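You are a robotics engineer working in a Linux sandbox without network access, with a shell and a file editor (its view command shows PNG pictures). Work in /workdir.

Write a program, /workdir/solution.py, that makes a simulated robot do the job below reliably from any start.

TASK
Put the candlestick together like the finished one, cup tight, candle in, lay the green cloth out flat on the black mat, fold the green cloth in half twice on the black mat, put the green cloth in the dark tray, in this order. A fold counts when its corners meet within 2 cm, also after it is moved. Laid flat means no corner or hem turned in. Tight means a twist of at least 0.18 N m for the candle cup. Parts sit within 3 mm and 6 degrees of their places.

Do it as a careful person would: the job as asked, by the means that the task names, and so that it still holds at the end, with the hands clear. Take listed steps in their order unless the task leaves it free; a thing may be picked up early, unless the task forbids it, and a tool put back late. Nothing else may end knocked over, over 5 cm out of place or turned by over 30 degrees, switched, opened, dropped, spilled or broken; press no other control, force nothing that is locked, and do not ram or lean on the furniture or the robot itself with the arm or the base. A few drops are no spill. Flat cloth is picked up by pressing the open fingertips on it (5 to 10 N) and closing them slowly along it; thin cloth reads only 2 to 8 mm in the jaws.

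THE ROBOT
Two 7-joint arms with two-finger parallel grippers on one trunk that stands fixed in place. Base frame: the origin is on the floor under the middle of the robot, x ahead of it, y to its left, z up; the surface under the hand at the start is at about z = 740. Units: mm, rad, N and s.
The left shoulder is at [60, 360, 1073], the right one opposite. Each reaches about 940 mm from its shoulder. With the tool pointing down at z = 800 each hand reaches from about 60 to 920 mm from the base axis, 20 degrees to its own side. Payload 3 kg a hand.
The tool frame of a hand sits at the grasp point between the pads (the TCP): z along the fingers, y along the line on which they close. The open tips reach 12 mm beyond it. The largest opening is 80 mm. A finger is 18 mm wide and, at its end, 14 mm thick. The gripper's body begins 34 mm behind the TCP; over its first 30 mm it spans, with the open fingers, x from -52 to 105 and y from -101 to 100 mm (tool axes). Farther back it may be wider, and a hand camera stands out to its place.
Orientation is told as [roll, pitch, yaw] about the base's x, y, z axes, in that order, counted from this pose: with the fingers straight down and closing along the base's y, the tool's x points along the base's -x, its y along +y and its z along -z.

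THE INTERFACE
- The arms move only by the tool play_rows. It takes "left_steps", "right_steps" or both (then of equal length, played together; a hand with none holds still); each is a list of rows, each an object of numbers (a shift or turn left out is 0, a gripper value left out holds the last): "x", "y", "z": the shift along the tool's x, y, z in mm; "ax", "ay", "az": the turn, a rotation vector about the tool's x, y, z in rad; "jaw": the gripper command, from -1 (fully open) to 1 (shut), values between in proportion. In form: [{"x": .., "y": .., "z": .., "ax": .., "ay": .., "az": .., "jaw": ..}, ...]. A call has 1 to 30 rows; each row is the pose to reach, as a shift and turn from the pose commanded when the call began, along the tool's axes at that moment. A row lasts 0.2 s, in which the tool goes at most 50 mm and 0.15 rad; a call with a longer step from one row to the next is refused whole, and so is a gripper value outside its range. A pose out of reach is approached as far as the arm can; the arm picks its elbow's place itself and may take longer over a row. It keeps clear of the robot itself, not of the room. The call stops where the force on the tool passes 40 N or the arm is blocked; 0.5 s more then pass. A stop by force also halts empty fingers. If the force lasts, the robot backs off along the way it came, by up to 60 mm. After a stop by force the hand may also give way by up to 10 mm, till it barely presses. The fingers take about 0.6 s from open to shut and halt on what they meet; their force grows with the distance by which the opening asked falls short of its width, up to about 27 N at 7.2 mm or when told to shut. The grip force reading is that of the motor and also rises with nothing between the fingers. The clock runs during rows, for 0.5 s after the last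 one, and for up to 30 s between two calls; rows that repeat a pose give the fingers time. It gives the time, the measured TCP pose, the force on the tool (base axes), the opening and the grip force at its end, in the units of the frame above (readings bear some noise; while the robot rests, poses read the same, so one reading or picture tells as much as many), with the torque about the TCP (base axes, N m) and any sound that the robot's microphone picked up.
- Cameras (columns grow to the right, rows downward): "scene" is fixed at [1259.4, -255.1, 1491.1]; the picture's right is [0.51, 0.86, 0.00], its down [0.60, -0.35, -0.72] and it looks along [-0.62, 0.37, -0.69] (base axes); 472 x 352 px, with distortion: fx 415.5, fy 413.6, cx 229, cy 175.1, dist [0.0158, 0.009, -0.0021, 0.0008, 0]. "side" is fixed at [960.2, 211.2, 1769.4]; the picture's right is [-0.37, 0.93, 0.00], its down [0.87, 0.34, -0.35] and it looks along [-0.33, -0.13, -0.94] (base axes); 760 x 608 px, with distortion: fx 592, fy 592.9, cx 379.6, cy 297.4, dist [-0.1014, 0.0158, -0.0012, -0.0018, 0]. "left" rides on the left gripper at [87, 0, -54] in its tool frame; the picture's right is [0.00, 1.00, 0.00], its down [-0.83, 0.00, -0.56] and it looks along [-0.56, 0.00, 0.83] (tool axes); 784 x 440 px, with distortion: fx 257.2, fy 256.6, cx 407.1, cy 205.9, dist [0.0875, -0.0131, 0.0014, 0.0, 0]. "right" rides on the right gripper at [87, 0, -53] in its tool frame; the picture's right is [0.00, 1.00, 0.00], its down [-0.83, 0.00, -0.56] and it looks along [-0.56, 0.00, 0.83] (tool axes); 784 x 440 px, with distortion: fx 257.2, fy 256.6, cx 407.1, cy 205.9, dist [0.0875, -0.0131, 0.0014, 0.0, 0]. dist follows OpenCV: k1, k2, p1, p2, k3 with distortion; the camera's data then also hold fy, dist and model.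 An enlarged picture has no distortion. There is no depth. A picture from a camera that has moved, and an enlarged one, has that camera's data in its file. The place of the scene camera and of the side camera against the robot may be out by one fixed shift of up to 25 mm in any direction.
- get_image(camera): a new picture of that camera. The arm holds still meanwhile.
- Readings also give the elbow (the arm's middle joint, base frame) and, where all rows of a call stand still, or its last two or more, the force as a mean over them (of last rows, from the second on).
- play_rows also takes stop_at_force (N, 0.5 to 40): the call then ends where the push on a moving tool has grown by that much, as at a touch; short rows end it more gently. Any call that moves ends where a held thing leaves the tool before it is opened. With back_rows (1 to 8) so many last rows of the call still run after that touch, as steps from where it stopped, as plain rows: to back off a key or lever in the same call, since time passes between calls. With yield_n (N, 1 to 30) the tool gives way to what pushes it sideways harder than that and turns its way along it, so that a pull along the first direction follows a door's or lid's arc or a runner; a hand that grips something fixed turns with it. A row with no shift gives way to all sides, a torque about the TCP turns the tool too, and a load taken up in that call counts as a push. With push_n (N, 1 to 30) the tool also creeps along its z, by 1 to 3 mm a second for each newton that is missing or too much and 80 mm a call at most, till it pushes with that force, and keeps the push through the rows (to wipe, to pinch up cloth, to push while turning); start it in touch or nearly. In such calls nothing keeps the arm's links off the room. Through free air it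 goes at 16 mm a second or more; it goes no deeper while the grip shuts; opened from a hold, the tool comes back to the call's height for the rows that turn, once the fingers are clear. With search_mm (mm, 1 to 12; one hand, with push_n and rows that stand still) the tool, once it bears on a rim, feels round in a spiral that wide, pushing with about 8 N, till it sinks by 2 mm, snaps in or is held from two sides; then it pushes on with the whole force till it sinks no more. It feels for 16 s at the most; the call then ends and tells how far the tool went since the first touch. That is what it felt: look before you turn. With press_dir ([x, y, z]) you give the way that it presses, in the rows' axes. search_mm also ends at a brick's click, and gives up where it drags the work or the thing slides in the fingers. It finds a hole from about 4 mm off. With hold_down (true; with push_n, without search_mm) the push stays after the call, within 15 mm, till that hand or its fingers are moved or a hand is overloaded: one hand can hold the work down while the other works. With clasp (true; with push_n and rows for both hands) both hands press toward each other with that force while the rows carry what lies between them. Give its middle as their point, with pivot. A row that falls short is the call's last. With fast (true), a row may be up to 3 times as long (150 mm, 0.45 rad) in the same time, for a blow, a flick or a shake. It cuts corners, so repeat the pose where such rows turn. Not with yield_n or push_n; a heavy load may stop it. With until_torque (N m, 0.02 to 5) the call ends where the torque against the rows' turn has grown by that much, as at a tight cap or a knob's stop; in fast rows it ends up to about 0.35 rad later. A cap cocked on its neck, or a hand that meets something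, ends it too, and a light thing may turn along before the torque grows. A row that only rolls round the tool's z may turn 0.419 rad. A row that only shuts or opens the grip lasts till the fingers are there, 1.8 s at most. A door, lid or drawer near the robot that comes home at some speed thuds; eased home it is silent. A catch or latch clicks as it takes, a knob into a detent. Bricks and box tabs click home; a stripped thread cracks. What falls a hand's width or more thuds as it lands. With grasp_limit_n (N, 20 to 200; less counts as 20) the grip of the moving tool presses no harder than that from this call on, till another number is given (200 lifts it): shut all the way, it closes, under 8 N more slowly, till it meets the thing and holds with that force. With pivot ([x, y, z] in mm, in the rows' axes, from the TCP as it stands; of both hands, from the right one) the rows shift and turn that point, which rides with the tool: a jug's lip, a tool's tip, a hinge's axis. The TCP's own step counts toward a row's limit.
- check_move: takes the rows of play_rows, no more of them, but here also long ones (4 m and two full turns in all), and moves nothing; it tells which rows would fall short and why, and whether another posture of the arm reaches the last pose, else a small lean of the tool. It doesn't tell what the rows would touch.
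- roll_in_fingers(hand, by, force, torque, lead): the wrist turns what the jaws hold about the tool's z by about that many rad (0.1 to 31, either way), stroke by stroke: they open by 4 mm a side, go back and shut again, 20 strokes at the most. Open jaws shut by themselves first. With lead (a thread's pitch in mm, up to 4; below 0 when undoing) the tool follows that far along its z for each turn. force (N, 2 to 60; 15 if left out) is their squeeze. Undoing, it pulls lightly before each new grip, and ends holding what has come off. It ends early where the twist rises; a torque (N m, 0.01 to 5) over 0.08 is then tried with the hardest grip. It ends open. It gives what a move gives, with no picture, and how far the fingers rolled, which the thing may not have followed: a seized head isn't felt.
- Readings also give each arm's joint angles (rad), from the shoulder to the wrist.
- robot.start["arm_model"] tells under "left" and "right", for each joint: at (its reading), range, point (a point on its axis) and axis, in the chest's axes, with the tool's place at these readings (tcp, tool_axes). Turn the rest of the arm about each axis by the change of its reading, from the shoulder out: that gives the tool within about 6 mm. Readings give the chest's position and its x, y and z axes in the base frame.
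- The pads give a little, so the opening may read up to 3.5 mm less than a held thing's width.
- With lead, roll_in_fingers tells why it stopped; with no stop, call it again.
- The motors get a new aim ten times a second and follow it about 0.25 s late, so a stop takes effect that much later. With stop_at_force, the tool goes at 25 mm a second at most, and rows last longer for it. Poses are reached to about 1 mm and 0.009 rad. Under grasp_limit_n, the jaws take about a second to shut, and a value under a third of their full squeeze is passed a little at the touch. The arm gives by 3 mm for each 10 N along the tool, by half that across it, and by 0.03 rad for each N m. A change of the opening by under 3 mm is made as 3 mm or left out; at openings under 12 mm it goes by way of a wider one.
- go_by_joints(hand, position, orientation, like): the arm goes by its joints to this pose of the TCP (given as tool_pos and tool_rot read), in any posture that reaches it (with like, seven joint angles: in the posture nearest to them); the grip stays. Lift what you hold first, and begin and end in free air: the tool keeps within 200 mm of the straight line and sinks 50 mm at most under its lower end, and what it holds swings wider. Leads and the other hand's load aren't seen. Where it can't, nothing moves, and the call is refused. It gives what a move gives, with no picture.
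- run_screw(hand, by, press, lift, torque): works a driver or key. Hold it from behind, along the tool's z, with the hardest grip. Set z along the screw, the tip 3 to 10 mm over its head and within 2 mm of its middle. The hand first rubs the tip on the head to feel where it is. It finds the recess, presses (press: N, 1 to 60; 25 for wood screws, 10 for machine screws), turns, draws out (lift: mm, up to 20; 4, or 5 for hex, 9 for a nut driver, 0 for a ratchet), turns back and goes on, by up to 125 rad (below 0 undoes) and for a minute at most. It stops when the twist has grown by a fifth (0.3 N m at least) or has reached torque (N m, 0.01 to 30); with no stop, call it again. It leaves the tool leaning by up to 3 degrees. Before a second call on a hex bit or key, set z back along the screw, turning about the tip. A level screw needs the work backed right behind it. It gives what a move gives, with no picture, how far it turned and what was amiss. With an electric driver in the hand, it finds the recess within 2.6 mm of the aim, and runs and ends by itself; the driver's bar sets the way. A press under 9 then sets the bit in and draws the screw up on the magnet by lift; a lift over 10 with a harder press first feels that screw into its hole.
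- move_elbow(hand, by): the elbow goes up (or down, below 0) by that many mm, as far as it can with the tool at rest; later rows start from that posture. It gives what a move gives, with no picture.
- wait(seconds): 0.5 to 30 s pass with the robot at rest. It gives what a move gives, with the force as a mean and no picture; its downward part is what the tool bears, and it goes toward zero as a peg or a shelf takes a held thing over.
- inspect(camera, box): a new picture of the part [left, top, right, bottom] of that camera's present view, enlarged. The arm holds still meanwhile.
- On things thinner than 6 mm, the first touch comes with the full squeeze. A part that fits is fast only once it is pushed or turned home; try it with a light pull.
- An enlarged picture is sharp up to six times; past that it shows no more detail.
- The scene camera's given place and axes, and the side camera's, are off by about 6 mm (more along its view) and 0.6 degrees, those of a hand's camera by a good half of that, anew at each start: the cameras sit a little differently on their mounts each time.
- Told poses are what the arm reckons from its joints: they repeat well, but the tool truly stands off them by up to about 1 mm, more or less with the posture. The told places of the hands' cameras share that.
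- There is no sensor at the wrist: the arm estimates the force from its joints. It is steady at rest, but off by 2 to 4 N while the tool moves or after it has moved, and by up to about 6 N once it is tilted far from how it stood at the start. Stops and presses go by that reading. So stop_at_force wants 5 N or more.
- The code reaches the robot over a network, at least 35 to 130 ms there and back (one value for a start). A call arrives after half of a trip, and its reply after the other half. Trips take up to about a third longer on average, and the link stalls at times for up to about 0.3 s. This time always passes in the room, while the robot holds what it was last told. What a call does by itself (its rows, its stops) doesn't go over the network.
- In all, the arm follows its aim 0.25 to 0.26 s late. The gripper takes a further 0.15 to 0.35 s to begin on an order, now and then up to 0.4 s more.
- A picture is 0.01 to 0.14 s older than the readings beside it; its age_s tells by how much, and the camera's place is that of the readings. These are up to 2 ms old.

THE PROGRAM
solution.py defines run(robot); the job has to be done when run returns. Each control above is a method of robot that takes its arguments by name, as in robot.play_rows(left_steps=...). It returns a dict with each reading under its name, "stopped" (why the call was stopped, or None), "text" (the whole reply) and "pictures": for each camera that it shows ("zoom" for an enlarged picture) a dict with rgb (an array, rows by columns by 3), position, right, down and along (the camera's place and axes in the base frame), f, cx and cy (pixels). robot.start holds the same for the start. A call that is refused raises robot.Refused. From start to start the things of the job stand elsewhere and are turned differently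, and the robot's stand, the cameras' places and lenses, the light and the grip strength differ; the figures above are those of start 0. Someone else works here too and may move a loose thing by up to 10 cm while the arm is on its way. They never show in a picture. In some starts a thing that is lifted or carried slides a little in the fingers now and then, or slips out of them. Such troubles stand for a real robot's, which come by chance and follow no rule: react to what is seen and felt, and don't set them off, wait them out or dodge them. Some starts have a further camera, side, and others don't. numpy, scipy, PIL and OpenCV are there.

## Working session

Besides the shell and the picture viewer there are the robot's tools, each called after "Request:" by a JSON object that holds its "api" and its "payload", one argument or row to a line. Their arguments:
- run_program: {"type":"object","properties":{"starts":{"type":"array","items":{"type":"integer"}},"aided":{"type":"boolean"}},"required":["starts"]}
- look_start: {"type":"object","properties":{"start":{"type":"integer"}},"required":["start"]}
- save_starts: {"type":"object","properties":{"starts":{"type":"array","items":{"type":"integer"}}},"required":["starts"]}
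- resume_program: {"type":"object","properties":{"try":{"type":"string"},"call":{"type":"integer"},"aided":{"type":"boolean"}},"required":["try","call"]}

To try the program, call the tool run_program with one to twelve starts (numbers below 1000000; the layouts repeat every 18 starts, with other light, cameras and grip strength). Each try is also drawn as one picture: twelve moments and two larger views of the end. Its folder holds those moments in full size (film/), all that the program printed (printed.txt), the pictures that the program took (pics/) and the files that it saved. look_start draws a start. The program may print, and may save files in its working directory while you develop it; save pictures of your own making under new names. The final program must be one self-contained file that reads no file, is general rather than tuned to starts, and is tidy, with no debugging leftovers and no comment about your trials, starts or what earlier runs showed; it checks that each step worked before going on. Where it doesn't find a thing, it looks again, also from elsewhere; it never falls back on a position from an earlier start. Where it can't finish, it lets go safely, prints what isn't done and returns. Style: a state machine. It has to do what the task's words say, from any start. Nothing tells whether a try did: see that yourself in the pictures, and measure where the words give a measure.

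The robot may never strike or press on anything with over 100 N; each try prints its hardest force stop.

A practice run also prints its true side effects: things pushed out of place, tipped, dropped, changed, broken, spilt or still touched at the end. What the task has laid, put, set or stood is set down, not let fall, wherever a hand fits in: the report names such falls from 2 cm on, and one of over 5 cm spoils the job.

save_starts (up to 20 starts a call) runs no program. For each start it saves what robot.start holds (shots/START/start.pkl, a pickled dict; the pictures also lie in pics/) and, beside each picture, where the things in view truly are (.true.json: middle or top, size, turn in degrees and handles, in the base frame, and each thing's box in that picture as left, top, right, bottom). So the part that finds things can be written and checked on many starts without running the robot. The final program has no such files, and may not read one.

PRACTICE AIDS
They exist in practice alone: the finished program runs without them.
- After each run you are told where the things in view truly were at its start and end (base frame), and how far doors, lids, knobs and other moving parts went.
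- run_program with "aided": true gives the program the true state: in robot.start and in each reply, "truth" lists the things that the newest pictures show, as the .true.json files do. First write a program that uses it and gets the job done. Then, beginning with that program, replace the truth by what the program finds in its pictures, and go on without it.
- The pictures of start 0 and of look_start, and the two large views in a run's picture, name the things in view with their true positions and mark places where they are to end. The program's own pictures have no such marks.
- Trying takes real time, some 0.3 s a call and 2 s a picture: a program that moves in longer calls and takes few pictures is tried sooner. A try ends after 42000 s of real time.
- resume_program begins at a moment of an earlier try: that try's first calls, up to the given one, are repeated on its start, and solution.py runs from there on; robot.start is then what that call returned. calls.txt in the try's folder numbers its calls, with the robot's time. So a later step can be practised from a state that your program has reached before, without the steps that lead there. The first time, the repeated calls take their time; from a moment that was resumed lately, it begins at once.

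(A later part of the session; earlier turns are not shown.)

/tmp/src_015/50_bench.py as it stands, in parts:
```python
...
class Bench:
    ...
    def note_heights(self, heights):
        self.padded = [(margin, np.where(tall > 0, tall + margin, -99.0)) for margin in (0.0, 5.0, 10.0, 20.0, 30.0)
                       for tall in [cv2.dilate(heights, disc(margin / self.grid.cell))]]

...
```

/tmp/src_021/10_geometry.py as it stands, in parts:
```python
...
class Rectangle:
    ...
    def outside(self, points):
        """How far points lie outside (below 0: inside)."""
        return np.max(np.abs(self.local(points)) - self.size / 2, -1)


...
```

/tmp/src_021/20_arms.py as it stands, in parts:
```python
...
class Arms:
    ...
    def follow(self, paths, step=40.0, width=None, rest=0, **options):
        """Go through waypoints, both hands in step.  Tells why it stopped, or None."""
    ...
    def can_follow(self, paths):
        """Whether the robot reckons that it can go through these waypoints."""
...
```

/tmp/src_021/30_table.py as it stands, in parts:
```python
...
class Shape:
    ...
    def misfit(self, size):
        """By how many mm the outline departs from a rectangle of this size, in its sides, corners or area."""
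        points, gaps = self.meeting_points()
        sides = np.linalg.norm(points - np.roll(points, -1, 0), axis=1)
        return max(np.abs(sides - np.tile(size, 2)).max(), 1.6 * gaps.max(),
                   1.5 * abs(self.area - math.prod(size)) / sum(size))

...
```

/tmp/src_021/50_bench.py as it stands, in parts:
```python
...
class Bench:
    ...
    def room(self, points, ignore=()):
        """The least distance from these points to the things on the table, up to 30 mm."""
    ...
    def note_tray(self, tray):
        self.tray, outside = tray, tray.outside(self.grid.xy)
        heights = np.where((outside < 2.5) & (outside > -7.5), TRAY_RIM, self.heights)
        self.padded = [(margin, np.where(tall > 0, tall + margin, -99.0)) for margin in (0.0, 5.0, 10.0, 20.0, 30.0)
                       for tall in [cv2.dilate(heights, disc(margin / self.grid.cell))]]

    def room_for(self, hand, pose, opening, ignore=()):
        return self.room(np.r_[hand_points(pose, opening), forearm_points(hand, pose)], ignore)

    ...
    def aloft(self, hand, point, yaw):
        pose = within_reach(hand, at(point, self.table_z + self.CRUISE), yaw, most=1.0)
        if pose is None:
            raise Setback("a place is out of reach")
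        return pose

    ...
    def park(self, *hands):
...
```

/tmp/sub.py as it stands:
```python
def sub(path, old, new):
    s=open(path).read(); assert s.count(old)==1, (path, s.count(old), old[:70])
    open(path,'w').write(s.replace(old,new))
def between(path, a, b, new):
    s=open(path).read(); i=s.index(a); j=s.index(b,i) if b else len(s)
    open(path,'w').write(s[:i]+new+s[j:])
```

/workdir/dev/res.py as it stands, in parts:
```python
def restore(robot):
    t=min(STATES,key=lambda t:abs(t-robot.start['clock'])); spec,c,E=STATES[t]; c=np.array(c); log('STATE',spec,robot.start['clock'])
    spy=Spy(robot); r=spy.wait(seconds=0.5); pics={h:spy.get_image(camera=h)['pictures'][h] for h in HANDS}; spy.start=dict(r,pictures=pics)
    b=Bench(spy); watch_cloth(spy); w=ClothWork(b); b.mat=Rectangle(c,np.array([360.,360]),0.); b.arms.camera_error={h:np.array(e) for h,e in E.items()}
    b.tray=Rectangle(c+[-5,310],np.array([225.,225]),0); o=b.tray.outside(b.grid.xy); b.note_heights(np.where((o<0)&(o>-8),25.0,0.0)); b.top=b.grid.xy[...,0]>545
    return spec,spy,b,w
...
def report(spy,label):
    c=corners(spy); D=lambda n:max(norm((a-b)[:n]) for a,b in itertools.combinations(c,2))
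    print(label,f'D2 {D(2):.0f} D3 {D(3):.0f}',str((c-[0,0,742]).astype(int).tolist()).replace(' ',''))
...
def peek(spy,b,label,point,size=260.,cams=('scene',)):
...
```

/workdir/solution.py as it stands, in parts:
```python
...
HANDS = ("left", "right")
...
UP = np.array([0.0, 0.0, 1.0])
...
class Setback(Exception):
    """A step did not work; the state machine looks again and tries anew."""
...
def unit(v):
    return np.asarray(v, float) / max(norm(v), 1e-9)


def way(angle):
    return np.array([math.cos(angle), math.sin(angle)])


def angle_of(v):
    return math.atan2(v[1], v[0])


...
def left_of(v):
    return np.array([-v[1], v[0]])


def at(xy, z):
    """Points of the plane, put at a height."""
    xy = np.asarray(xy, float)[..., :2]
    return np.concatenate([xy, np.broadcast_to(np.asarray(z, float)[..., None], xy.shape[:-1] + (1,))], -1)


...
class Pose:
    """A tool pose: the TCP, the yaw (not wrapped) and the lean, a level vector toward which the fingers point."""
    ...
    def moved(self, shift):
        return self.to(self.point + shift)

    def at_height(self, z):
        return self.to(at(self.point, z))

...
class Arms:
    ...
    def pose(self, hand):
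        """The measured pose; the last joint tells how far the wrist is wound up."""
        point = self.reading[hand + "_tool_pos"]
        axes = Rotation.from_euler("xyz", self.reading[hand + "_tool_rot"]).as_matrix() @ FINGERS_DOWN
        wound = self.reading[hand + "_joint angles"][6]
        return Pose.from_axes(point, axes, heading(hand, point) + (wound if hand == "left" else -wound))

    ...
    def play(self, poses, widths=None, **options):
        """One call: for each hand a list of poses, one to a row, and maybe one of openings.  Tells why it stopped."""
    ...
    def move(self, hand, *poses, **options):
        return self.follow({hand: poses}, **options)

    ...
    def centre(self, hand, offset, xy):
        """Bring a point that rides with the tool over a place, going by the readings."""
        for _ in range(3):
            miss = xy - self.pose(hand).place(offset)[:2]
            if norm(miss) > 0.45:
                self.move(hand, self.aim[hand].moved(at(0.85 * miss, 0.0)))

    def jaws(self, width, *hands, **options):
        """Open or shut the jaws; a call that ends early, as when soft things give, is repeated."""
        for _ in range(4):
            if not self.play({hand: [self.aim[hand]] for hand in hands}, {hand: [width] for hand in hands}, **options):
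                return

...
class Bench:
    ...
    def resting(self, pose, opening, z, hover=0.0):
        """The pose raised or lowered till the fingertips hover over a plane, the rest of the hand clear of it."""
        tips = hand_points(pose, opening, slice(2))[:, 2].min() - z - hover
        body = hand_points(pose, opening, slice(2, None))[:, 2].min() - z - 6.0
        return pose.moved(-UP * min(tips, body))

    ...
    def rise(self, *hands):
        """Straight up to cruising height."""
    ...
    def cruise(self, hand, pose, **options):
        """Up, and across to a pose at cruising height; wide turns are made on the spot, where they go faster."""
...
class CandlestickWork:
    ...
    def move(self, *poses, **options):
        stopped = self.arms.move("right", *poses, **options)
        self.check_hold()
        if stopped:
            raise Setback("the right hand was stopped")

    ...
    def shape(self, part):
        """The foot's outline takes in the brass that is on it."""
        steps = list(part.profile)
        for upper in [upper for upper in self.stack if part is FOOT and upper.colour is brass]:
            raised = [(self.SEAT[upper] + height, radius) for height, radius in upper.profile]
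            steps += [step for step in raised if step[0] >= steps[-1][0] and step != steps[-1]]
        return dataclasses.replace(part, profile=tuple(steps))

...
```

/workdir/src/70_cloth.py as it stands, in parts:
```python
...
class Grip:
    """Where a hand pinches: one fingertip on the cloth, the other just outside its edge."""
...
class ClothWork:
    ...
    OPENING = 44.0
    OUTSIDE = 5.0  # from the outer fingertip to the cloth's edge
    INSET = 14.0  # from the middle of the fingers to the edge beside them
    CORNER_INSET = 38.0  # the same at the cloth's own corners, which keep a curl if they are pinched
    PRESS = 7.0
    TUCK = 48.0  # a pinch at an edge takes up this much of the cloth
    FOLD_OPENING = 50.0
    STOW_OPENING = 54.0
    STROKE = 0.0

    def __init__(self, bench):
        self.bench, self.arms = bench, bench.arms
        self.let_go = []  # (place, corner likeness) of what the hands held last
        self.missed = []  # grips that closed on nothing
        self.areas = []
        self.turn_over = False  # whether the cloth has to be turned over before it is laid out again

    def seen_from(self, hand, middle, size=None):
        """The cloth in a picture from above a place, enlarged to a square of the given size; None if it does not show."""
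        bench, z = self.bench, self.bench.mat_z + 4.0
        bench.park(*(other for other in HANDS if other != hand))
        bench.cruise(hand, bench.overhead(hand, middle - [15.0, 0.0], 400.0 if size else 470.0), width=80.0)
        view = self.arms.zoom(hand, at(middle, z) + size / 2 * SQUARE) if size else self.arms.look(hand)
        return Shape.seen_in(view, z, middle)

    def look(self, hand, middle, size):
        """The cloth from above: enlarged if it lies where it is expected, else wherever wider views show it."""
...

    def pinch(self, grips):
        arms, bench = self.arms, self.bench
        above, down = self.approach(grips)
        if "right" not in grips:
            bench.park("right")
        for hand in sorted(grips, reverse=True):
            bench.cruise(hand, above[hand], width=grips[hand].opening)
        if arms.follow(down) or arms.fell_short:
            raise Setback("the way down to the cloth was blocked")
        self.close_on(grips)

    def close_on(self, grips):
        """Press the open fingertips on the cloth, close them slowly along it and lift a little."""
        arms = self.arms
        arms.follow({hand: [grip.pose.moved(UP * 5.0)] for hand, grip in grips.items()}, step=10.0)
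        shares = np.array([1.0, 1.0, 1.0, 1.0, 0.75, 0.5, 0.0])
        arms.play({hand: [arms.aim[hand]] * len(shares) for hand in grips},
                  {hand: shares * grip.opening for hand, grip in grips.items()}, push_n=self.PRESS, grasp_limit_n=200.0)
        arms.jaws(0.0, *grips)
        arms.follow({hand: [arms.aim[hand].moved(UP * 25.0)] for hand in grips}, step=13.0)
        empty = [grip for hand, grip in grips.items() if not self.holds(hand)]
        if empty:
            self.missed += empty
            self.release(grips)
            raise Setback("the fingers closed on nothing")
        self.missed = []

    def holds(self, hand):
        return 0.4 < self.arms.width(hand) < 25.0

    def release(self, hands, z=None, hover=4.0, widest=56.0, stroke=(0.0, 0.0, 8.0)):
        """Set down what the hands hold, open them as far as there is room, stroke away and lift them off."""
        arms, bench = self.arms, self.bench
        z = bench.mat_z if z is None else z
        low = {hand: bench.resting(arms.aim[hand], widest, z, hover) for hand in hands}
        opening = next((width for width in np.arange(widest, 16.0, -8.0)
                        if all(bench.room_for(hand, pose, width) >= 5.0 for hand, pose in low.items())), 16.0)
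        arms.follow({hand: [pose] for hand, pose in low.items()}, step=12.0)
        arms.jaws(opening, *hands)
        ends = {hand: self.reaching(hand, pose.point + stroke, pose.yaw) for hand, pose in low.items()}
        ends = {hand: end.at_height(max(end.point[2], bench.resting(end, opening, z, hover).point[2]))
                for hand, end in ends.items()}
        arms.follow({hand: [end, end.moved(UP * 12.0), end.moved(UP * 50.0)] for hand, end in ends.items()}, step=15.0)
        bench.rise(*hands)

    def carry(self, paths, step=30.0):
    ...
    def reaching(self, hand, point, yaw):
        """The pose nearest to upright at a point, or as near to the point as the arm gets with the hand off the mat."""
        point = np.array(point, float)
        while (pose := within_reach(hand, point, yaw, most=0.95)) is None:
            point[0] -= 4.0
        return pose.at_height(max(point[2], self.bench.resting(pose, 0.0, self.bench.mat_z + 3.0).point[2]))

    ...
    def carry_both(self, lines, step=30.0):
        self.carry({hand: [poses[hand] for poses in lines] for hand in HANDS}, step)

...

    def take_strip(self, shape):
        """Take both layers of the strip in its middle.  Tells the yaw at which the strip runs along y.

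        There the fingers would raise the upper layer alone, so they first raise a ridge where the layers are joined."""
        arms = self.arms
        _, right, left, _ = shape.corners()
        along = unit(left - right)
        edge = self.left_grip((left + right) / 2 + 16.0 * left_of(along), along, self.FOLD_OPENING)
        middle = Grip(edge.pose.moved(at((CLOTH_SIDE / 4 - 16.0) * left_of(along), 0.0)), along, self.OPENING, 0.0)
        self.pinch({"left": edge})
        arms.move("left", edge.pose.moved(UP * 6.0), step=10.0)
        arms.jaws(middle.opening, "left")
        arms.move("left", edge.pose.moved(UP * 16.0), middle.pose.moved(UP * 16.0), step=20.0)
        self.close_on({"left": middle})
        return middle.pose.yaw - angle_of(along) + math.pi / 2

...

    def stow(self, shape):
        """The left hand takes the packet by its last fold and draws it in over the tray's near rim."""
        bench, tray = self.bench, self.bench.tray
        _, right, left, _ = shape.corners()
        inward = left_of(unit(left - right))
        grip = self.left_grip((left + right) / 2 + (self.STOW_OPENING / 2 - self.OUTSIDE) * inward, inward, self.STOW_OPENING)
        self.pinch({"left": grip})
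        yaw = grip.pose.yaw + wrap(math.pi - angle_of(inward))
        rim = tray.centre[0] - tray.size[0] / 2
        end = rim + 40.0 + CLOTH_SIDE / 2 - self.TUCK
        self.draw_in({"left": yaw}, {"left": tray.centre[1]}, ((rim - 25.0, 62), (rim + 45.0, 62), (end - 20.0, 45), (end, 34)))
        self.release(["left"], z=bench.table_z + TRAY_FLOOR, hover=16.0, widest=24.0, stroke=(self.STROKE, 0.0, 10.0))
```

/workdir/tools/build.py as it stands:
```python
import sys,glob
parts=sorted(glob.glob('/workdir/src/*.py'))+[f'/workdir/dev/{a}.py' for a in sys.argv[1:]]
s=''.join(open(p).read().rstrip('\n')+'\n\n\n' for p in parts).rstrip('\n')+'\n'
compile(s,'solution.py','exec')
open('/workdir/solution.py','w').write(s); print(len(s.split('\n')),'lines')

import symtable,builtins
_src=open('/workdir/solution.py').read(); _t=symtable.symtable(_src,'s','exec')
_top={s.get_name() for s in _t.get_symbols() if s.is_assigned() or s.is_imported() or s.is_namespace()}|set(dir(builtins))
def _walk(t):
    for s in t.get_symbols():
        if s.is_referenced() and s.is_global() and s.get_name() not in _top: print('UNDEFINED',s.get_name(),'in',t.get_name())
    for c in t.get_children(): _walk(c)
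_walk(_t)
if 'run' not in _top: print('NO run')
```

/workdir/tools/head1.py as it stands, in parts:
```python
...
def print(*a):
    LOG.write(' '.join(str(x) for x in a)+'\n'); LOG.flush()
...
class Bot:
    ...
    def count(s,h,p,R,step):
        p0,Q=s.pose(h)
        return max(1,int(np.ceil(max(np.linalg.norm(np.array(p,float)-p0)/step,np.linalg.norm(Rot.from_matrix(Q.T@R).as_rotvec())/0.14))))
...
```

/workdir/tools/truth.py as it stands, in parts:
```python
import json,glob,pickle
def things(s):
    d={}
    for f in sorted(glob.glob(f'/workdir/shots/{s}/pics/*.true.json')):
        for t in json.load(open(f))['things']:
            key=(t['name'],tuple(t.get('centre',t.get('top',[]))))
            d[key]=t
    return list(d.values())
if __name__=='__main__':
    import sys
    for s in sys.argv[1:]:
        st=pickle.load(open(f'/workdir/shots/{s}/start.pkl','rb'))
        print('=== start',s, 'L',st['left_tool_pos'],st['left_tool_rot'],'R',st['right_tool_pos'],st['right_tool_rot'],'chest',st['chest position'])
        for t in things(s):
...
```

```bash
cd /workdir; cp -r src /tmp/src_022; grep -n "STATES" dev/*.py runs/020*/solution.py | head; cat > /tmp/e.py <<'E'
exec(open('/workdir/tools/sub.py').read())
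p='/workdir/src/70_cloth.py'
between(p,'    def take_strip(self, shape):','    def stow(self, shape):','''    def astride(self, middle, away, height):
        """Both hands on the line that halves the strip, the left one beyond the right one and leaning away from it."""
        return {hand: self.bench.resting(Pose(at(middle + side * self.STRIP_SPAN / 2 * away, 0.0),
                                              angle_of(away) - math.pi * (side > 0), -side * self.LEANS[hand] * away),
                                         0.0, self.bench.mat_z, height) for hand, side in zip(HANDS, (1, -1))}

    def nip(self, hand, pose):
        """Take a ridge that stands already, without rubbing on the upper layer."""
        self.arms.move(hand, pose.moved(UP * 10.0), step=25.0)
        self.arms.move(hand, pose, step=6.0)
        shares = np.array([1.0, 0.75, 0.5, 0.25, 0.0])
        self.arms.play({hand: [pose] * len(shares)}, {hand: shares * self.RIDGE_OPENING})
        self.arms.jaws(0.0, hand)
        if not self.holds(hand):
            raise Setback("the fingers closed on nothing")

    def raise_ridge(self, ends, away):
        """On the strip's open side a pinch would raise the upper layer alone.  So the right hand raises a ridge where
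        the layers are joined and works it across."""
        arms, last = self.arms, ends["right"]
        first = last.moved(at(self.STRIP_SPAN * away, -self.NIP_HEIGHT))
        self.pinch({"right": Grip(first, left_of(away), self.FOLD_OPENING, 0.0)}, self.RIDGE_LIFT + self.NIP_HEIGHT)
        for left in self.RIDGE_STEPS:
            arms.jaws(self.RIDGE_OPENING, "right")
            self.nip("right", last.moved(at(left * away, 0.0)))
            self.carry({"right": [arms.aim["right"].moved(UP * self.RIDGE_LIFT * (left > 0))]}, 6.0)

    def fold_second(self, shape):
        """Both hands hold the strip up by its middle and lay it down with the fold toward the tray."""
        arms, bench = self.arms, self.bench
        corners = shape.corners()
        middle, away = corners.mean(0), unit(corners[[1, 2]].sum(0) - corners[[0, 3]].sum(0))
        ends = self.astride(middle, away, self.NIP_HEIGHT)
        self.raise_ridge(ends, away)
        beside = ends["left"].moved([0.0, 220.0, 0.0])
        bench.cruise("left", beside.at_height(bench.table_z + bench.CRUISE), width=self.RIDGE_OPENING)
        if arms.move("left", beside.moved(UP * 90.0), ends["left"].moved(at(15.0 * away, 60.0))) or arms.fell_short:
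            raise Setback("the way down to the cloth was blocked")
        self.nip("left", ends["left"])
        self.carry_both([self.astride(middle, away, 165.0)], 25.0)
        x, y = max(middle[0], bench.mat.centre[0] - 85.0), bench.mat.centre[1]
        self.carry_both([self.astride(np.array([x, y - 250.0]), way(0.0), 145.0)], 25.0)
        self.carry_both([self.astride(np.array([x, y + along]), way(0.0), height) for along, height in self.LAYING], 20.0)
        self.release(HANDS, hover=15.0, widest=32.0, rise=False)
        arms.move("left", arms.aim["left"].moved([0.0, 200.0, 60.0]))
        bench.rise(*HANDS)

''')
between(p,'    def stow(self, shape):','XXXX','') if False else None
s=open(p).read(); i=s.index('    def stow(self, shape):'); old=open('/tmp/src_021/70_cloth.py').read()
open(p,'w').write(s[:i]+old[old.index('    def stow(self, shape):'):])
sub(p,'    STROKE = 0.0\n','''    STROKE = 0.0
    STRIP_SPAN = 118.0
    LEANS = {"left": 0.3, "right": 0.3}
    NIP_HEIGHT = 4.0
    RIDGE_OPENING = 54.0
    RIDGE_LIFT = 6.0
    RIDGE_STEPS = (88.0, 54.0, 0.0)
    LAYING = ((-150.0, 112.0), (-40.0, 55.0), (20.0, 18.0))
''')
sub(p,'    def pinch(self, grips):','    def pinch(self, grips, lift=25.0):')
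sub(p,'''        self.close_on(grips)

    def close_on(self, grips):''','''        self.close_on(grips, lift)

    def close_on(self, grips, lift):''')
sub(p,'[arms.aim[hand].moved(UP * 25.0)] for hand in grips}, step=13.0)','[arms.aim[hand].moved(UP * lift)] for hand in grips}, step=13.0)')
sub(p,'stroke=(0.0, 0.0, 8.0)):','stroke=(0.0, 0.0, 8.0), rise=True):')
E
cat tools/sub.py; python /tmp/e.py; grep -n "def release" -A16 src/70_cloth.py
```

```text
dev/res.py:2:    t=min(STATES,key=lambda t:abs(t-robot.start['clock'])); spec,c,E=STATES[t]; c=np.array(c); log('STATE',spec,robot.start['clock'])
dev/states.py:1:STATES={212.7: ('016_start0:100', [759.9, 89.7], {'left': [-4.4, 3.4, 3.7, -0.0023, 0.0055, 0.0044], 'right': [3.9, 1.2, 0.2, -0.0028, 0.0036, -0.0028]}), 254.7: ('016_start8:123', [759.8, 90.3], {'left': [-0.8, -4.1, 1.4, -0.0, 0.0047, 0.0033], 'right': [-1.0, -1.7, 3.0, -0.0006, 0.001, -0.0062]}), 251.2: ('016_start5:119', [760.2, 89.6], {'left': [-1.6, -2.2, 1.1, -0.0048, 0.0013, -0.0042], 'right': [-1.7, -1.5, -3.1, 0.0029, -0.0058, -0.0087]}), 253.0: ('016_start10:121', [761.6, 89.9], {'left': [-2.8, 1.7, 2.0, -0.0038, -0.0003, -0.0041], 'right': [0.9, -1.0, 3.5, -0.0071, -0.0018, -0.005]}), 336.0: ('016_start6:160', [759.7, 90.0], {'left': [0.8, -0.3, 1.9, -0.0029, 0.0042, -0.0054], 'right': [-1.2, -4.4, 1.2, -0.0072, 0.0024, -0.0036]})}
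runs/020_start0/solution.py:2189:STATES={212.7: ('016_start0:100', [759.9, 89.7], {'left': [-4.4, 3.4, 3.7, -0.0023, 0.0055, 0.0044], 'right': [3.9, 1.2, 0.2, -0.0028, 0.0036, -0.0028]}), 254.7: ('016_start8:123', [759.8, 90.3], {'left': [-0.8, -4.1, 1.4, -0.0, 0.0047, 0.0033], 'right': [-1.0, -1.7, 3.0, -0.0006, 0.001, -0.0062]}), 251.2: ('016_start5:119', [760.2, 89.6], {'left': [-1.6, -2.2, 1.1, -0.0048, 0.0013, -0.0042], 'right': [-1.7, -1.5, -3.1, 0.0029, -0.0058, -0.0087]}), 253.0: ('016_start10:121', [761.6, 89.9], {'left': [-2.8, 1.7, 2.0, -0.0038, -0.0003, -0.0041], 'right': [0.9, -1.0, 3.5, -0.0071, -0.0018, -0.005]}), 336.0: ('016_start6:160', [759.7, 90.0], {'left': [0.8, -0.3, 1.9, -0.0029, 0.0042, -0.0054], 'right': [-1.2, -4.4, 1.2, -0.0072, 0.0024, -0.0036]})}
runs/020_start0/solution.py:2193:    t=min(STATES,key=lambda t:abs(t-robot.start['clock'])); spec,c,E=STATES[t]; c=np.array(c); log('STATE',spec,robot.start['clock'])
def sub(path, old, new):
    s=open(path).read(); assert s.count(old)==1, (path, s.count(old), old[:70])
    open(path,'w').write(s.replace(old,new))
def between(path, a, b, new):
    s=open(path).read(); i=s.index(a); j=s.index(b,i) if b else len(s)
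    open(path,'w').write(s[:i]+new+s[j:])
149:    def release(self, hands, z=None, hover=4.0, widest=56.0, stroke=(0.0, 0.0, 8.0), rise=True):
150-        """Set down what the hands hold, open them as far as there is room, stroke away and lift them off."""
151-        arms, bench = self.arms, self.bench
152-        z = bench.mat_z if z is None else z
153-        low = {hand: bench.resting(arms.aim[hand], widest, z, hover) for hand in hands}
154-        opening = next((width for width in np.arange(widest, 16.0, -8.0)
155-                        if all(bench.room_for(hand, pose, width) >= 5.0 for hand, pose in low.items())), 16.0)
156-        arms.follow({hand: [pose] for hand, pose in low.items()}, step=12.0)
157-        arms.jaws(opening, *hands)
158-        ends = {hand: self.reaching(hand, pose.point + stroke, pose.yaw) for hand, pose in low.items()}
159-        ends = {hand: end.at_height(max(end.point[2], bench.resting(end, opening, z, hover).point[2]))
160-                for hand, end in ends.items()}
161-        arms.follow({hand: [end, end.moved(UP * 12.0), end.moved(UP * 50.0)] for hand, end in ends.items()}, step=15.0)
162-        bench.rise(*hands)
163-
164-    def carry(self, paths, step=30.0):
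165-        stopped = self.arms.follow(paths, step=step)
```

```bash
cd /workdir; cat src/30_table.py | sed -n '/class Shape/,$p'; sed -n '140,290p' src/10_geometry.py
```

```text
class Shape:
    """The cloth from above."""

    @classmethod
    def seen_in(cls, view, z, around):
        """The cloth near a place, or None."""
        grid = Grid(around - 330, around + 330, 1.0)
        found = patches(opened(closed(view.sample(at(grid.xy, z), cloth_pixels(view)) > 0.5, 2), 1.5))
        return cls(view, z, grid, found[0]) if found and found[0].sum() > 3000 else None

    def __init__(self, view, z, grid, mask):
        self.grid, points = grid, at(grid.xy, z)
        self.mask = ndimage.binary_fill_holes(mask)
        self.shown = view.sees(points)
        self.outline = self.grid.outline(self.mask)
        self.area = float(self.mask.sum())
        self.centre = self.grid.xy[self.mask].mean(0)
        colour = view.sample(points).astype(float) + 1
        paleness = colour[..., 0] / colour[..., 1]
        self.stripes = self.mask & (paleness > (np.percentile(paleness[self.mask], 35) + 1) / 2)

    @property
    def whole(self):
        return bool(self.shown[grown(self.mask, 3)].all())

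    def covers(self, points):
        return self.grid.lookup(self.mask, points, False)

    def corners(self):
        """The outline's points nearest to the corners of the rectangle round it."""
        return [self.outline[np.argmin(np.linalg.norm(self.outline - corner, axis=1))]
                for corner in Rectangle.around(self.outline).corners()]

    def meeting_points(self):
        """Taken as four-sided: where its edges would meet, and how far the cloth stays short of each such point."""
        frame, points, gaps = Rectangle.around(self.outline), [], []
        local = frame.local(self.outline)
        for signs in SQUARE[:, :2]:
            inset = frame.size / 2 - local * signs
            edges = []
            for along, across in (inset.T, inset.T[::-1]):
                on_edge = (along > 35.0) & (along < 110.0) & (across < 35.0)
                edges.append(np.polyfit(along[on_edge], across[on_edge], 1) if on_edge.sum() > 10 else np.zeros(2))
            (slope, start), (other_slope, other_start) = edges
            meeting = np.linalg.lstsq([[-slope, 1.0], [1.0, -other_slope]], [start, other_start], rcond=None)[0]
            points.append(frame.place((frame.size / 2 - meeting) * signs))
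            gaps.append((inset - meeting).sum(1).min() / math.sqrt(2))
        return np.array(points), np.array(gaps)

    def misfit(self, size):
        """By how many mm the outline departs from a rectangle of this size, in its sides, corners or area."""
        points, gaps = self.meeting_points()
        sides = np.linalg.norm(points - np.roll(points, -1, 0), axis=1)
        return max(np.abs(sides - np.tile(size, 2)).max(), 1.6 * gaps.max(),
                   1.5 * abs(self.area - math.prod(size)) / sum(size))

    def tips(self, bluntest=2.45):
        ring = ndimage.gaussian_filter1d(self.outline, 1.5, axis=0, mode="wrap")
        back, ahead = np.roll(ring, 22, 0) - ring, np.roll(ring, -22, 0) - ring
        angles = np.arctan2(ahead[:, 0] * back[:, 1] - ahead[:, 1] * back[:, 0], (back * ahead).sum(1)) % (2 * math.pi)
        sharpest = ndimage.minimum_filter1d(angles, 25, mode="wrap")
        tips = []
        for k in np.flatnonzero((angles == sharpest) & (angles < bluntest)):
            around = np.roll(self.outline, 50 - k, 0)[:101]
            if self.grid.lookup(self.shown, around[50] + 8 * box_corners((-1, 1), (-1, 1), (0,))[:, :2]).all():
                near = around[40:61]
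                point = near[np.argmin(near @ (unit(back[k]) + unit(ahead[k])))]
                sides = np.array([unit(around[80:92].mean(0) - around[55:62].mean(0)),
                                  unit(around[9:21].mean(0) - around[39:46].mean(0))])
                tips.append(Tip(point, unit(sides.sum(0)), sides, self.corner_likeness(point, sides)))
        return tips

    def hem_ends(self, tip):
        """How far the outline runs straight on from a tip: a point near the end of each long run."""
        ring = np.roll(self.outline, -np.argmin(np.linalg.norm(self.outline - tip.point, axis=1)), 0) - tip.point
        ends = []
        for turning in (1, -1):
            run = ring[::turning]
            straight = [k for k in range(40, min(len(run) // 2, 330), 4) if norm(run[k]) < CLOTH_SIDE
                        and np.abs(run[:k] @ left_of(unit(run[k]))).max() < 8.0]
            if straight and norm(run[straight[-1]]) > 175.0:
                along = unit(run[straight[-1]])
                for back in (30.0, 70.0):
                    point = tip.point + run[np.argmin(np.abs(run[:straight[-1]] @ along - norm(run[straight[-1]]) + back))]
                    ends.append(Tip(point, turning * left_of(along), np.array([along, -along]), 0.0))
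        return ends

    def weave(self, point):
        """The direction of the threads near a point, up to a quarter turn."""
        slopes = np.gradient(ndimage.gaussian_filter(self.stripes.astype(float), 2.0))
        slope = slopes[0] + 1j * slopes[1]
        weight = np.exp(-((self.grid.xy - point) ** 2).sum(-1) / 35.0 ** 2) * ~grown(~self.mask, 4)
        return float(np.angle((weight * slope ** 4 / (np.abs(slope) ** 2 + 1e-9)).sum()) / 4)

    def corner_likeness(self, point, sides):
        """A true corner is square, and the stripes run along one of its hems at their proper distances."""
        along, across = np.meshgrid(np.arange(4.0, 46.0, 2.0), np.arange(1.0, 66.0, 1.0))
        best = 0.0
        for first, second in (sides, sides[::-1]):
            for slant in np.linspace(-0.2, 0.2, 5):
                spots = point + along[..., None] * first + (across + slant * along)[..., None] * second
                inside = self.covers(spots)
                seen = self.grid.lookup(self.stripes, spots, False)
                for start, scale in itertools.product((0.0, STRIPE_WIDTH), (0.86, 0.93, 1.0, 1.06)):
                    due = (across / scale + start) % STRIPE_PITCH < STRIPE_WIDTH
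                    due &= inside & (across > 1.5 * start)
                    overlap = 2 * (seen & due).sum() / (seen.sum() + due.sum() + 1)
                    best = max(best, overlap * min(1.0, inside.mean() + 0.1))
        return best * math.exp(-(sides[0] @ sides[1] / 0.55) ** 2)


        return (hue + 60) % 360 - 60, saturation, value

    def tint(self):
        """Green over red, blue over green and the green itself, each as a share of the table top's."""
        red, green, blue = cv2.split(cv2.GaussianBlur(self.rgb.astype(np.float32), (0, 0), 0.7) + 2.0)
        maps = green / red, blue / green, green
        wood = (np.abs(maps[0] - 0.86) < 0.1) & (np.abs(maps[1] - 0.76) < 0.14) & (red > 60)
        usual = [np.median(values[wood]) for values in maps] if wood.mean() > 0.05 else (0.86, 0.76, 120.0)
        return tuple(values / level for values, level in zip(maps, usual))

    def paint(self, mask, points, value=1):
        """Draw a convex solid into a mask of this picture."""
        pixels = self.project(points)
        pixels = pixels[pixels[:, 0] > -1e4]
        if len(pixels) > 2:
            cv2.fillConvexPoly(mask, cv2.convexHull(np.round(pixels * 16).astype(np.int32)), value, shift=4)
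        return mask

    def correct(self, error):
        """Allow for the camera's seat on its mount: a shift and a turn, in the camera's axes."""
        self.position = self.told_position + self.told_axes @ error[:3]
        self.axes = self.told_axes @ Rotation.from_rotvec(error[3:]).as_matrix()
        return self

    def project(self, points):
        """Pixels of points; those behind or far beside the camera land outside the picture."""
        local = (np.asarray(points, float) - self.position) @ self.axes
        depth = np.maximum(local[..., 2], 1e-3)
        x, y = local[..., 0] / depth, local[..., 1] / depth
        r2 = x * x + y * y
        k1, k2, p1, p2, k3 = self.dist
        gain = 1 + r2 * (k1 + r2 * (k2 + r2 * k3))
        bent = np.stack([x * gain + 2 * p1 * x * y + p2 * (r2 + 2 * x * x),
                         y * gain + p1 * (r2 + 2 * y * y) + 2 * p2 * x * y], -1)
        return np.where((r2 < 4.0)[..., None], bent * self.focal + self.middle, -1e4)

    def sees(self, points, border=2.0):
        """Which points lie in the picture and not behind a hand."""
        pixels = self.project(points)
        inside = np.all((pixels >= border) & (pixels <= self.size - 1 - border), -1)
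        index = np.clip(pixels, 0, self.size - 1).astype(int)
        return inside & (self.hidden[index[..., 1], index[..., 0]] == 0)

    def on_plane(self, pixels, z):
        """Where the rays through these pixels meet the level plane at z."""
        flat = (np.asarray(pixels, float).reshape(-1, 1, 2) - self.middle) / self.focal
        flat = cv2.undistortPoints(flat, np.eye(3), self.dist).reshape(-1, 2)
        rays = at(flat, 1.0) @ self.axes.T
        return self.position + rays * ((z - self.position[2]) / np.minimum(rays[:, 2], -1e-3))[:, None]

    def sample(self, points, image=None):
        """The picture's values (or those of a map made from it) at a 2-D array of points."""
        pixels = self.project(points).astype(np.float32)
        image = self.rgb if image is None else np.asarray(image, np.float32)
        return cv2.remap(image, pixels[..., 0], pixels[..., 1], cv2.INTER_LINEAR)


class Grid:
    """A patch of the table as an array: rows along x, columns along y."""

    def __init__(self, low, high, cell):
        self.low, self.cell = np.array(low, float), cell
        steps = [np.arange(a, b, cell) for a, b in zip(low, high)]
        self.xy = np.stack(np.meshgrid(*steps, indexing="ij"), -1)
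        self.shape = self.xy.shape[:2]

    def lookup(self, array, points, outside=0):
        index = np.round((np.asarray(points)[..., :2] - self.low) / self.cell).astype(int)
        inside = np.all((index >= 0) & (index < self.shape), -1)
        index = np.clip(index, 0, np.array(self.shape) - 1)
        return np.where(inside, array[index[..., 0], index[..., 1]], outside)

    def outline(self, mask):
        """The points round the largest patch of a mask, anticlockwise from above."""
        contours, _ = cv2.findContours(mask.astype(np.uint8), cv2.RETR_EXTERNAL, cv2.CHAIN_APPROX_NONE)
        contour = max(contours, key=cv2.contourArea)[:, 0, ::-1].astype(np.float32)
        turning = 1 if cv2.contourArea(contour, oriented=True) > 0 else -1
        return self.low + contour[::turning].astype(float) * self.cell


@dataclass
class Rectangle:
    """A level rectangle whose first axis is the one nearest to the base's x."""
    centre: np.ndarray
    size: np.ndarray
    yaw: float

    @classmethod
    def around(cls, points):
        centre, size, degrees = cv2.minAreaRect(np.asarray(points, np.float32))
        yaw = wrap(math.radians(degrees), math.pi / 2)
        swapped = abs(wrap(math.radians(degrees) - yaw, math.pi)) > 1.0
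        return cls(np.array(centre), np.array(size[::-1] if swapped else size), yaw)

    @property
    def axes(self):
        return np.array([way(self.yaw), left_of(way(self.yaw))])

    def place(self, local):
        return self.centre + np.asarray(local, float) @ self.axes

    def local(self, points):
        return (np.asarray(points, float)[..., :2] - self.centre) @ self.axes.T

    def corners(self):
        """Near right, far right, far left, near left."""
        return self.place(np.array([[-1, -1], [1, -1], [1, 1], [-1, 1]]) * self.size / 2)

    def outside(self, points):
        """How far points lie outside (below 0: inside)."""
        return np.max(np.abs(self.local(points)) - self.size / 2, -1)


def box_corners(x, y, z):
    return np.array(list(itertools.product(x, y, z)), float)


def hand_solids(opening):
    """A hand as convex solids, each given by its corners in the tool frame; the fingers come first."""
    half = opening / 2
    finger = np.r_[box_corners((-10, 10), (half, half + 14), (-8, TIP)),
                   box_corners((-11, 11), (half + 4, half + 29), (-34, -24))]
    ring = np.array([way(angle) for angle in np.linspace(0, 2 * math.pi, 10, endpoint=False)])
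    return [finger, finger * [1, -1, 1],
            box_corners((-22, 22), (-101, 101), (-100, -34)),
            box_corners((-52, -22), (-16, 16), (-78, -43)),
            box_corners((72, 105), (-15, 15), (-78, -44)),
            box_corners((22, 80), (-8, 8), (-100, -72)),
            box_corners((-25, 25), (0, 92), (-145, -110)),
            np.r_[at(46 * ring, -100), at(55 * ring, -210)]]


@functools.cache
def hand_skin(opening):
    """Points all over each solid of a hand."""
    return [filled(corners, 9.0) for corners in hand_solids(opening)]


def filled(corners, spacing):
    """Points all over a convex solid."""
    hull = ConvexHull(corners)
    points = [corners]
    for a, b, c in corners[hull.simplices]:
        count = math.ceil(max(norm(b - a), norm(c - a), norm(c - b)) / spacing)
        shares = np.array([(i, j) for i in range(count + 1) for j in range(count + 1 - i)]) / count
        points.append(a + shares @ np.array([b - a, c - a]))
    points = np.concatenate(points)
    return points[np.unique(np.round(points / (0.7 * spacing)), axis=0, return_index=True)[1]]
```

```bash
cd /workdir; cat > /tmp/e.py <<'E'
exec(open('/workdir/tools/sub.py').read())
p='/workdir/src/70_cloth.py'
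between(p,'    def release(self, hands','    def carry(self, paths','''    def open_hands(self, hands, z, hover, widest):
        """Set down what the hands hold and open them as far as there is room."""
        arms, bench = self.arms, self.bench
        low = {hand: bench.resting(arms.aim[hand], widest, z, hover) for hand in hands}
        opening = next((width for width in np.arange(widest, 16.0, -8.0)
                        if all(bench.room_for(hand, pose, width) >= 5.0 for hand, pose in low.items())), 16.0)
        arms.follow({hand: [pose] for hand, pose in low.items()}, step=12.0)
        arms.jaws(opening, *hands)
        return low, opening

    def release(self, hands, z=None, hover=4.0, widest=56.0, stroke=(0.0, 0.0, 8.0)):
        """Let go, stroke away and lift the hands off."""
        bench = self.bench
        z = bench.mat_z if z is None else z
        low, opening = self.open_hands(hands, z, hover, widest)
        ends = {hand: self.reaching(hand, pose.point + stroke, pose.yaw) for hand, pose in low.items()}
        ends = {hand: end.at_height(max(end.point[2], bench.resting(end, opening, z, hover).point[2]))
                for hand, end in ends.items()}
        self.arms.follow({hand: [end, end.moved(UP * 12.0), end.moved(UP * 50.0)] for hand, end in ends.items()}, step=15.0)
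        bench.rise(*hands)

''')
sub(p,'''        self.release(HANDS, hover=15.0, widest=32.0, rise=False)
        arms.move("left", arms.aim["left"].moved([0.0, 200.0, 60.0]))
''','''        low, _ = self.open_hands(HANDS, bench.mat_z, 15.0, 32.0)
        arms.follow({hand: [pose.moved(UP * 20.0), pose.moved(UP * 60.0)] for hand, pose in low.items()}, step=15.0)
        arms.move("left", Pose(low["left"].point + [0.0, 220.0, 130.0], low["left"].yaw))
''')
sub(p,'ends["left"].moved([0.0, 220.0, 0.0])','Pose(ends["left"].point + [0.0, 220.0, 0.0], ends["left"].yaw)')
sub('/workdir/dev/res.py',"o=b.tray.outside(b.grid.xy); b.note_heights(np.where((o<0)&(o>-8),25.0,0.0));","b.note_tray(b.tray);")
open('/workdir/dev/r23.py','w').write('''
def explore(b,w,middle):
    a=b.arms; away=way(0.0); table={}
    b.park('left','right'); w.LEANS=dict(left=.3,right=.3); p=w.astride(middle,away,80.)
    b.cruise('right',b.aloft('right',p['right'].point,0.)); a.move('right',p['right'])
    b.cruise('left',Pose(at(p['left'].point+[0,220,0],1060),-math.pi)); a.move('left',Pose(p['left'].point+[0,220,10],-math.pi))
    for L in (0.,.15,.3,.4):
        for R in (.2,.35,.5):
            w.LEANS=dict(left=L,right=R); s=''
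            lines=[w.astride(middle,away,60.),w.astride(middle,away,4.)]
            for more in ([],[(middle[1],165.),(-160,145.),(110,18.)],[(160,18.)],[(210,18.)]):
                lines+=[w.astride(np.array([middle[0],y]),away,z) for y,z in more]
                ok=a.can_follow({h:[l[h] for l in lines] for h in HANDS}); s+='Y' if ok else '.'
                if not ok: break
            table[L,R]=s
    print(table); return table
def run(robot):
    spec,spy,b,w=restore(robot); a=b.arms
    s=w.look('left',b.mat.centre+[-60,0],360.); report(spy,'strip')
    t=explore(b,w,np.mean(s.corners(),0))
    ok=[(max(k)+0.3*sum(k),k) for k,v in t.items() if v.count('Y')>=2]
    if not ok: return
    k=min(ok)[1]; w.LEANS=dict(left=k[0],right=k[1]); print('use',k); b.park('left')
    for n in ('carry','close_on','open_hands'):
        def g(*x,f=getattr(w,n),n=n,**k):
            r=f(*x,**k); peek(spy,b,n,np.mean([a.aim[h].point for h in x[0]],0)-[0,0,30],300.); return r
        setattr(w,n,g)
    try:
        w.fold_second(s)
        s=w.look('left',b.mat.centre+[-70,-50],280.); report(spy,f'packet m{s.misfit((152,152)):.0f}')
        w.stow(s); s=w.look('left',b.tray.centre,280.); report(spy,f'tray m{s.misfit((152,152)):.0f}')
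    except Exception: print(_tb.format_exc()[-400:])
''')
E
python /tmp/e.py; python tools/build.py lib dbg states res r23; cat tools/fake.py 2>/dev/null | head -70; ls tools dev
```

```text
2602 lines
# a kinematic stand-in for the robot, to catch plain bugs offline
exec(open('/workdir/tools/off.py').read())
class Fake:
    class Refused(Exception): pass
    def __init__(s,k):
        s.start=dict(start(k)); s.r={a:b for a,b in s.start.items() if a!='pictures'}; s.n=0; s.t=0; s.pics=[]
        s.P={h:Pose(s.r[h+'_tool_pos'],0) for h in HANDS}; s.held=2.5
    def play_rows(s,**k):
        s.n+=1; s.r=dict(s.r,stopped=None,text='')
        for h in HANDS:
            rows=k.get(h+'_steps')
            if not rows: continue
            assert 1<=len(rows)<=30; P0=s.P[h]; prev=P0; pv=np.zeros(3)
            for r in rows:
                d=np.array([r[a] for a in 'xyz']); w=np.array([r[a] for a in('ax','ay','az')])
                P=Pose.from_axes(P0.place(d),P0.axes@Rotation.from_rotvec(w).as_matrix(),prev.yaw)
                ang=norm(Rotation.from_matrix(prev.axes.T@P.axes).as_rotvec()); step=norm(P.point-prev.point)
                assert step<=50 and ang<=(0.419 if step<1e-6 else 0.15),(step,ang)
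                if reach_left(h,P)<0 or not -0.25+YAW_RANGE[h][0]<P.yaw-heading(h,P.point)<YAW_RANGE[h][1]+0.25: print('   reach!',h,P.point,round(P.yaw,2),P.lean,round(reach_left(h,P)))
                prev=P
                if 'jaw' in r: s.r[h+'_width']=max(s.held,40*(1-r['jaw']))
            s.P[h]=P; s.r[h+'_tool_pos']=list(P.point); s.r[h+'_tool_rot']=list(Rotation.from_matrix(P.axes@FINGERS_DOWN).as_euler('xyz'))
            j=P.yaw-heading(h,P.point); s.r[h+'_joint angles']=[0]*6+[j if h=='left' else -j]
        s.t+=0.6+0.2*len(rows or k.get('left_steps')); return s.r
    def check_move(s,**k):
        assert all(len(v)<=30 for v in k.values()); return {'text':''}
    def wait(s,seconds): return s.r
    def feed(s,run): s.files=sorted(glob.glob(f'/workdir/runs/{run}/pics/*.png')); return s
    def _pic(s,name):
        fs=[f for f in s.files if f.endswith(name+'.png') and not os.path.basename(f).startswith('000')]
        f=fs[0]
        if len(fs)>1: s.files.remove(f)
        c=json.load(open(f.replace('.png','.json'))); c['rgb']=cv2.imread(f)[:,:,::-1]
        return dict(s.r,pictures={name:c},text='')
    def get_image(s,camera): return s._pic(camera)
    def inspect(s,camera,box): return s._pic('zoom')
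dev:
bench1.py
cloth1.py
cloth2.py
cloth3.py
cloth4.py
dbg.py
full.py
lib.py
pinch1.py
r1.py
r2.py
r23.py
r3.py
r4.py
res.py
states.py
stick1.py
stick2.py

tools:
build.py
cam.py
dry_cloth2.py
dry_cloth4.py
dry_cloth5.py
dry_grasps.py
dry_job.py
dry_stick.py
fake.py
fake2.py
fake3.py
grasps.py
head0.py
head1.py
hems.py
lg.py
meas.py
mont.py
off.py
peek.py
pick.py
pics.py
reach.py
sel.py
seq.py
snaps.py
states.py
sub.py
tops.py
truth.py
```

```bash
mkdir -p /tmp/w; cd /tmp/w; sed -i 's/after(.fold_second.,lambda: r.put(715,90,152,152))/after("fold_second",lambda: r.put(690,55,152,152))/' /workdir/tools/dry_job.py; head -12 /workdir/tools/off.py; timeout 400 python /workdir/tools/dry_job.py 2 0 2>&1 | sed -n '/fold_second/,/open_further/p' | head -70
```

```text
# offline helpers: exec the modules
import glob,pickle,json,sys,os
import numpy as np,cv2
sys.path.insert(0,'/workdir/tools')
from truth import things
for f in sorted(glob.glob('/workdir/src/*.py')): exec(compile(open(f).read(),f,'exec'))
np.set_printoptions(suppress=True,precision=2,linewidth=200)
def start(s): return pickle.load(open(f'/workdir/shots/{s}/start.pkl','rb'))
def loadview(path,camera=None):
    c=json.load(open(path.replace('.png','.json'))); c['rgb']=cv2.imread(path)[:,:,::-1]
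    return View(c,camera or os.path.basename(path)[4:-4])
def show(a): return np.ascontiguousarray(a[::-1,::-1])
CLOTH fold_second 128
Traceback (most recent call last):
  File "/workdir/tools/dry_job.py", line 35, in <module>
    job.run(); os.rename('log.txt',f'log{k}.txt')
    ~~~~~~~^^
  File "/workdir/src/90_job.py", line 56, in run
    state = self.attempt(state)
  File "/workdir/src/90_job.py", line 68, in attempt
    return getattr(self, state.name.lower())()
           ~~~~~~~~~~~~~~~~~~~~~~~~~~~~~~~~~^^
  File "<string>", line 11, in g
  File "/workdir/src/90_job.py", line 181, in fold_second
    self.cloth.fold_second(self.shape)
    ~~~~~~~~~~~~~~~~~~~~~~^^^^^^^^^^^^
  File "/workdir/tools/dry_job.py", line 27, in g
    def g(*a): r.clothy=True; print('CLOTH',name,round(r.t)); f(*a); then()
                                                              ~^^^^
  File "/workdir/src/70_cloth.py", line 457, in fold_second
    middle, away = corners.mean(0), unit(corners[[1, 2]].sum(0) - corners[[0, 3]].sum(0))
                   ^^^^^^^^^^^^
AttributeError: 'list' object has no attribute 'mean'
```

```bash
cd /workdir; python - <<'E'
exec(open('/workdir/tools/sub.py').read())
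sub('/workdir/src/70_cloth.py','        corners = shape.corners()\n        middle, away','        corners = np.array(shape.corners())\n        middle, away')
E
python tools/build.py lib dbg states res r23; cd /tmp/w; timeout 400 python /workdir/tools/dry_job.py 2 0 2>&1 | sed -n '/fold_second/,/open_further/p' | head -70
```

```text
2602 lines
CLOTH fold_second 128
   r [ 745.   87. 1058.] 0.03 [0.2 0.1] w 50 low 298 room 30
   r [745.  87. 768.] 0.03 [0.3 0. ] w 50 low 12 room 30
   r [745.  87. 759.] 0.03 [0.3 0. ] w 50 low 3 room 30
   r [745.  87. 759.] 0.03 [0.3 0. ] w 2 low 3 room 30
   r [745.  87. 759.] 0.03 [0.3 0. ] w 2 low 3 room 30
   r [745.  87. 769.] 0.03 [0.3 0. ] w 2 low 13 room 30
   r [745.  87. 769.] 0.03 [0.3 0. ] w 54 low 13 room 30
   r [715.  86. 768.] 0.03 [0.3 0. ] w 54 low 12 room 30
   r [715.  86. 758.] 0.03 [0.3 0. ] w 54 low 2 room 30
   r [715.  86. 758.] 0.03 [0.3 0. ] w 2 low 2 room 30
   r [715.  86. 758.] 0.03 [0.3 0. ] w 2 low 2 room 30
   r [715.  86. 764.] 0.03 [0.3 0. ] w 2 low 8 room 30
   r [715.  86. 764.] 0.03 [0.3 0. ] w 54 low 8 room 30
   r [681.  85. 768.] 0.03 [0.3 0. ] w 54 low 12 room 30
   r [681.  85. 758.] 0.03 [0.3 0. ] w 54 low 2 room 30
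   r [681.  85. 758.] 0.03 [0.3 0. ] w 2 low 2 room 30
   r [681.  85. 758.] 0.03 [0.3 0. ] w 2 low 2 room 30
   r [681.  85. 764.] 0.03 [0.3 0. ] w 2 low 8 room 30
   r [681.  85. 764.] 0.03 [0.3 0. ] w 54 low 8 room 30
   r [627.  83. 768.] 0.03 [0.3 0. ] w 54 low 12 room 30
   r [627.  83. 758.] 0.03 [0.3 0. ] w 54 low 2 room 30
   r [627.  83. 758.] 0.03 [0.3 0. ] w 2 low 2 room 30
   r [627.  83. 758.] 0.03 [0.3 0. ] w 2 low 2 room 30
   r [627.  83. 758.] 0.03 [0.3 0. ] w 2 low 2 room 30
   l [ 745.  307. 1058.] -3.11 [0. 0.] w 54 low 304 room 30
   reach! left [759.6  87.4 818.4] -3.11 [-0.3 -0. ] -5
   l [760.  87. 818.] -3.11 [-0.3 -0. ] w 54 low 62 room 30
   reach! left [754.6  87.2 801.8] -3.11 [-0.3 -0. ] -1
   l [745.  87. 768.] -3.11 [-0.3 -0. ] w 54 low 12 room 30
   l [745.  87. 758.] -3.11 [-0.3 -0. ] w 54 low 2 room 30
   l [745.  87. 758.] -3.11 [-0.3 -0. ] w 2 low 2 room 30
   l [745.  87. 758.] -3.11 [-0.3 -0. ] w 2 low 2 room 30
   l [745.  87. 919.] -3.11 [-0.3 -0. ] w 2 low 163 room 30
   r [627.  83. 919.] 0.03 [0.3 0. ] w 2 low 163 room 30
   reach! left [744.6  62.2 917.4] -3.11 [-0.3 -0. ] -2
   reach! left [744.6  37.5 915.4] -3.11 [-0.3 -0. ] -11
   reach! left [744.6  12.8 913.4] -3.12 [-0.3 -0. ] -21
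   reach! left [744.6 -11.9 911.4] -3.12 [-0.3 -0. ] -31
   reach! left [744.6 -36.6 909.4] -3.12 [-0.3 -0. ] -42
   reach! left [744.6 -61.3 907.4] -3.13 [-0.3 -0. ] -54
   reach! left [744.6 -86.  905.4] -3.13 [-0.3 -0. ] -66
   reach! left [ 744.6 -110.7  903.4] -3.13 [-0.3 -0. ] -79
   reach! left [ 744.6 -135.4  901.4] -3.14 [-0.3 -0. ] -92
   reach! left [ 744.6 -160.1  899.4] -3.14 [-0.3  0. ] -106
   l [ 745. -160.  899.] -3.14 [-0.3  0. ] w 2 low 143 room 30
   r [ 627. -160.  899.] 0.0 [0.3 0. ] w 2 low 143 room 30
   reach! left [ 744.6 -143.4  893.9] -3.14 [-0.3  0. ] -96
   reach! left [ 744.6 -126.8  888.4] -3.14 [-0.3  0. ] -87
   reach! left [ 744.6 -110.1  882.9] -3.14 [-0.3  0. ] -78
   reach! left [744.6 -93.4 877.4] -3.14 [-0.3  0. ] -69
   reach! left [744.6 -76.8 871.9] -3.14 [-0.3  0. ] -60
   reach! left [744.6 -60.1 866.4] -3.14 [-0.3  0. ] -52
   reach! left [744.6 -44.4 858.3] -3.14 [-0.3  0. ] -44
   reach! left [744.6 -28.7 850.1] -3.14 [-0.3  0. ] -37
   reach! left [744.6 -12.9 842. ] -3.14 [-0.3  0. ] -30
   reach! left [744.6   2.8 833.9] -3.14 [-0.3  0. ] -23
   reach! left [744.6  18.5 825.7] -3.14 [-0.3  0. ] -17
   reach! left [744.6  34.2 817.6] -3.14 [-0.3  0. ] -11
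   reach! left [744.6  49.9 809.4] -3.14 [-0.3  0. ] -5
   reach! left [744.6  64.9 800.2] -3.14 [-0.3  0. ] 0
   l [745. 110. 772.] -3.14 [-0.3  0. ] w 2 low 16 room 30
   r [627. 110. 772.] 0.0 [0.3 0. ] w 2 low 16 room 30
   l [745. 110. 769.] -3.14 [-0.3  0. ] w 2 low 13 room 30
   r [627. 110. 769.] 0.0 [0.3 0. ] w 2 low 13 room 30
   l [745. 110. 769.] -3.14 [-0.3  0. ] w 32 low 13 room 30
   r [627. 110. 769.] 0.0 [0.3 0. ] w 32 low 13 room 30
   l [745. 110. 829.] -3.14 [-0.3  0. ] w 32 low 73 room 30
   r [627. 110. 829.] 0.0 [0.3 0. ] w 32 low 73 room 30
   l [745. 330. 899.] -3.14 [-0.  0.] w 32 low 145 room 30
```

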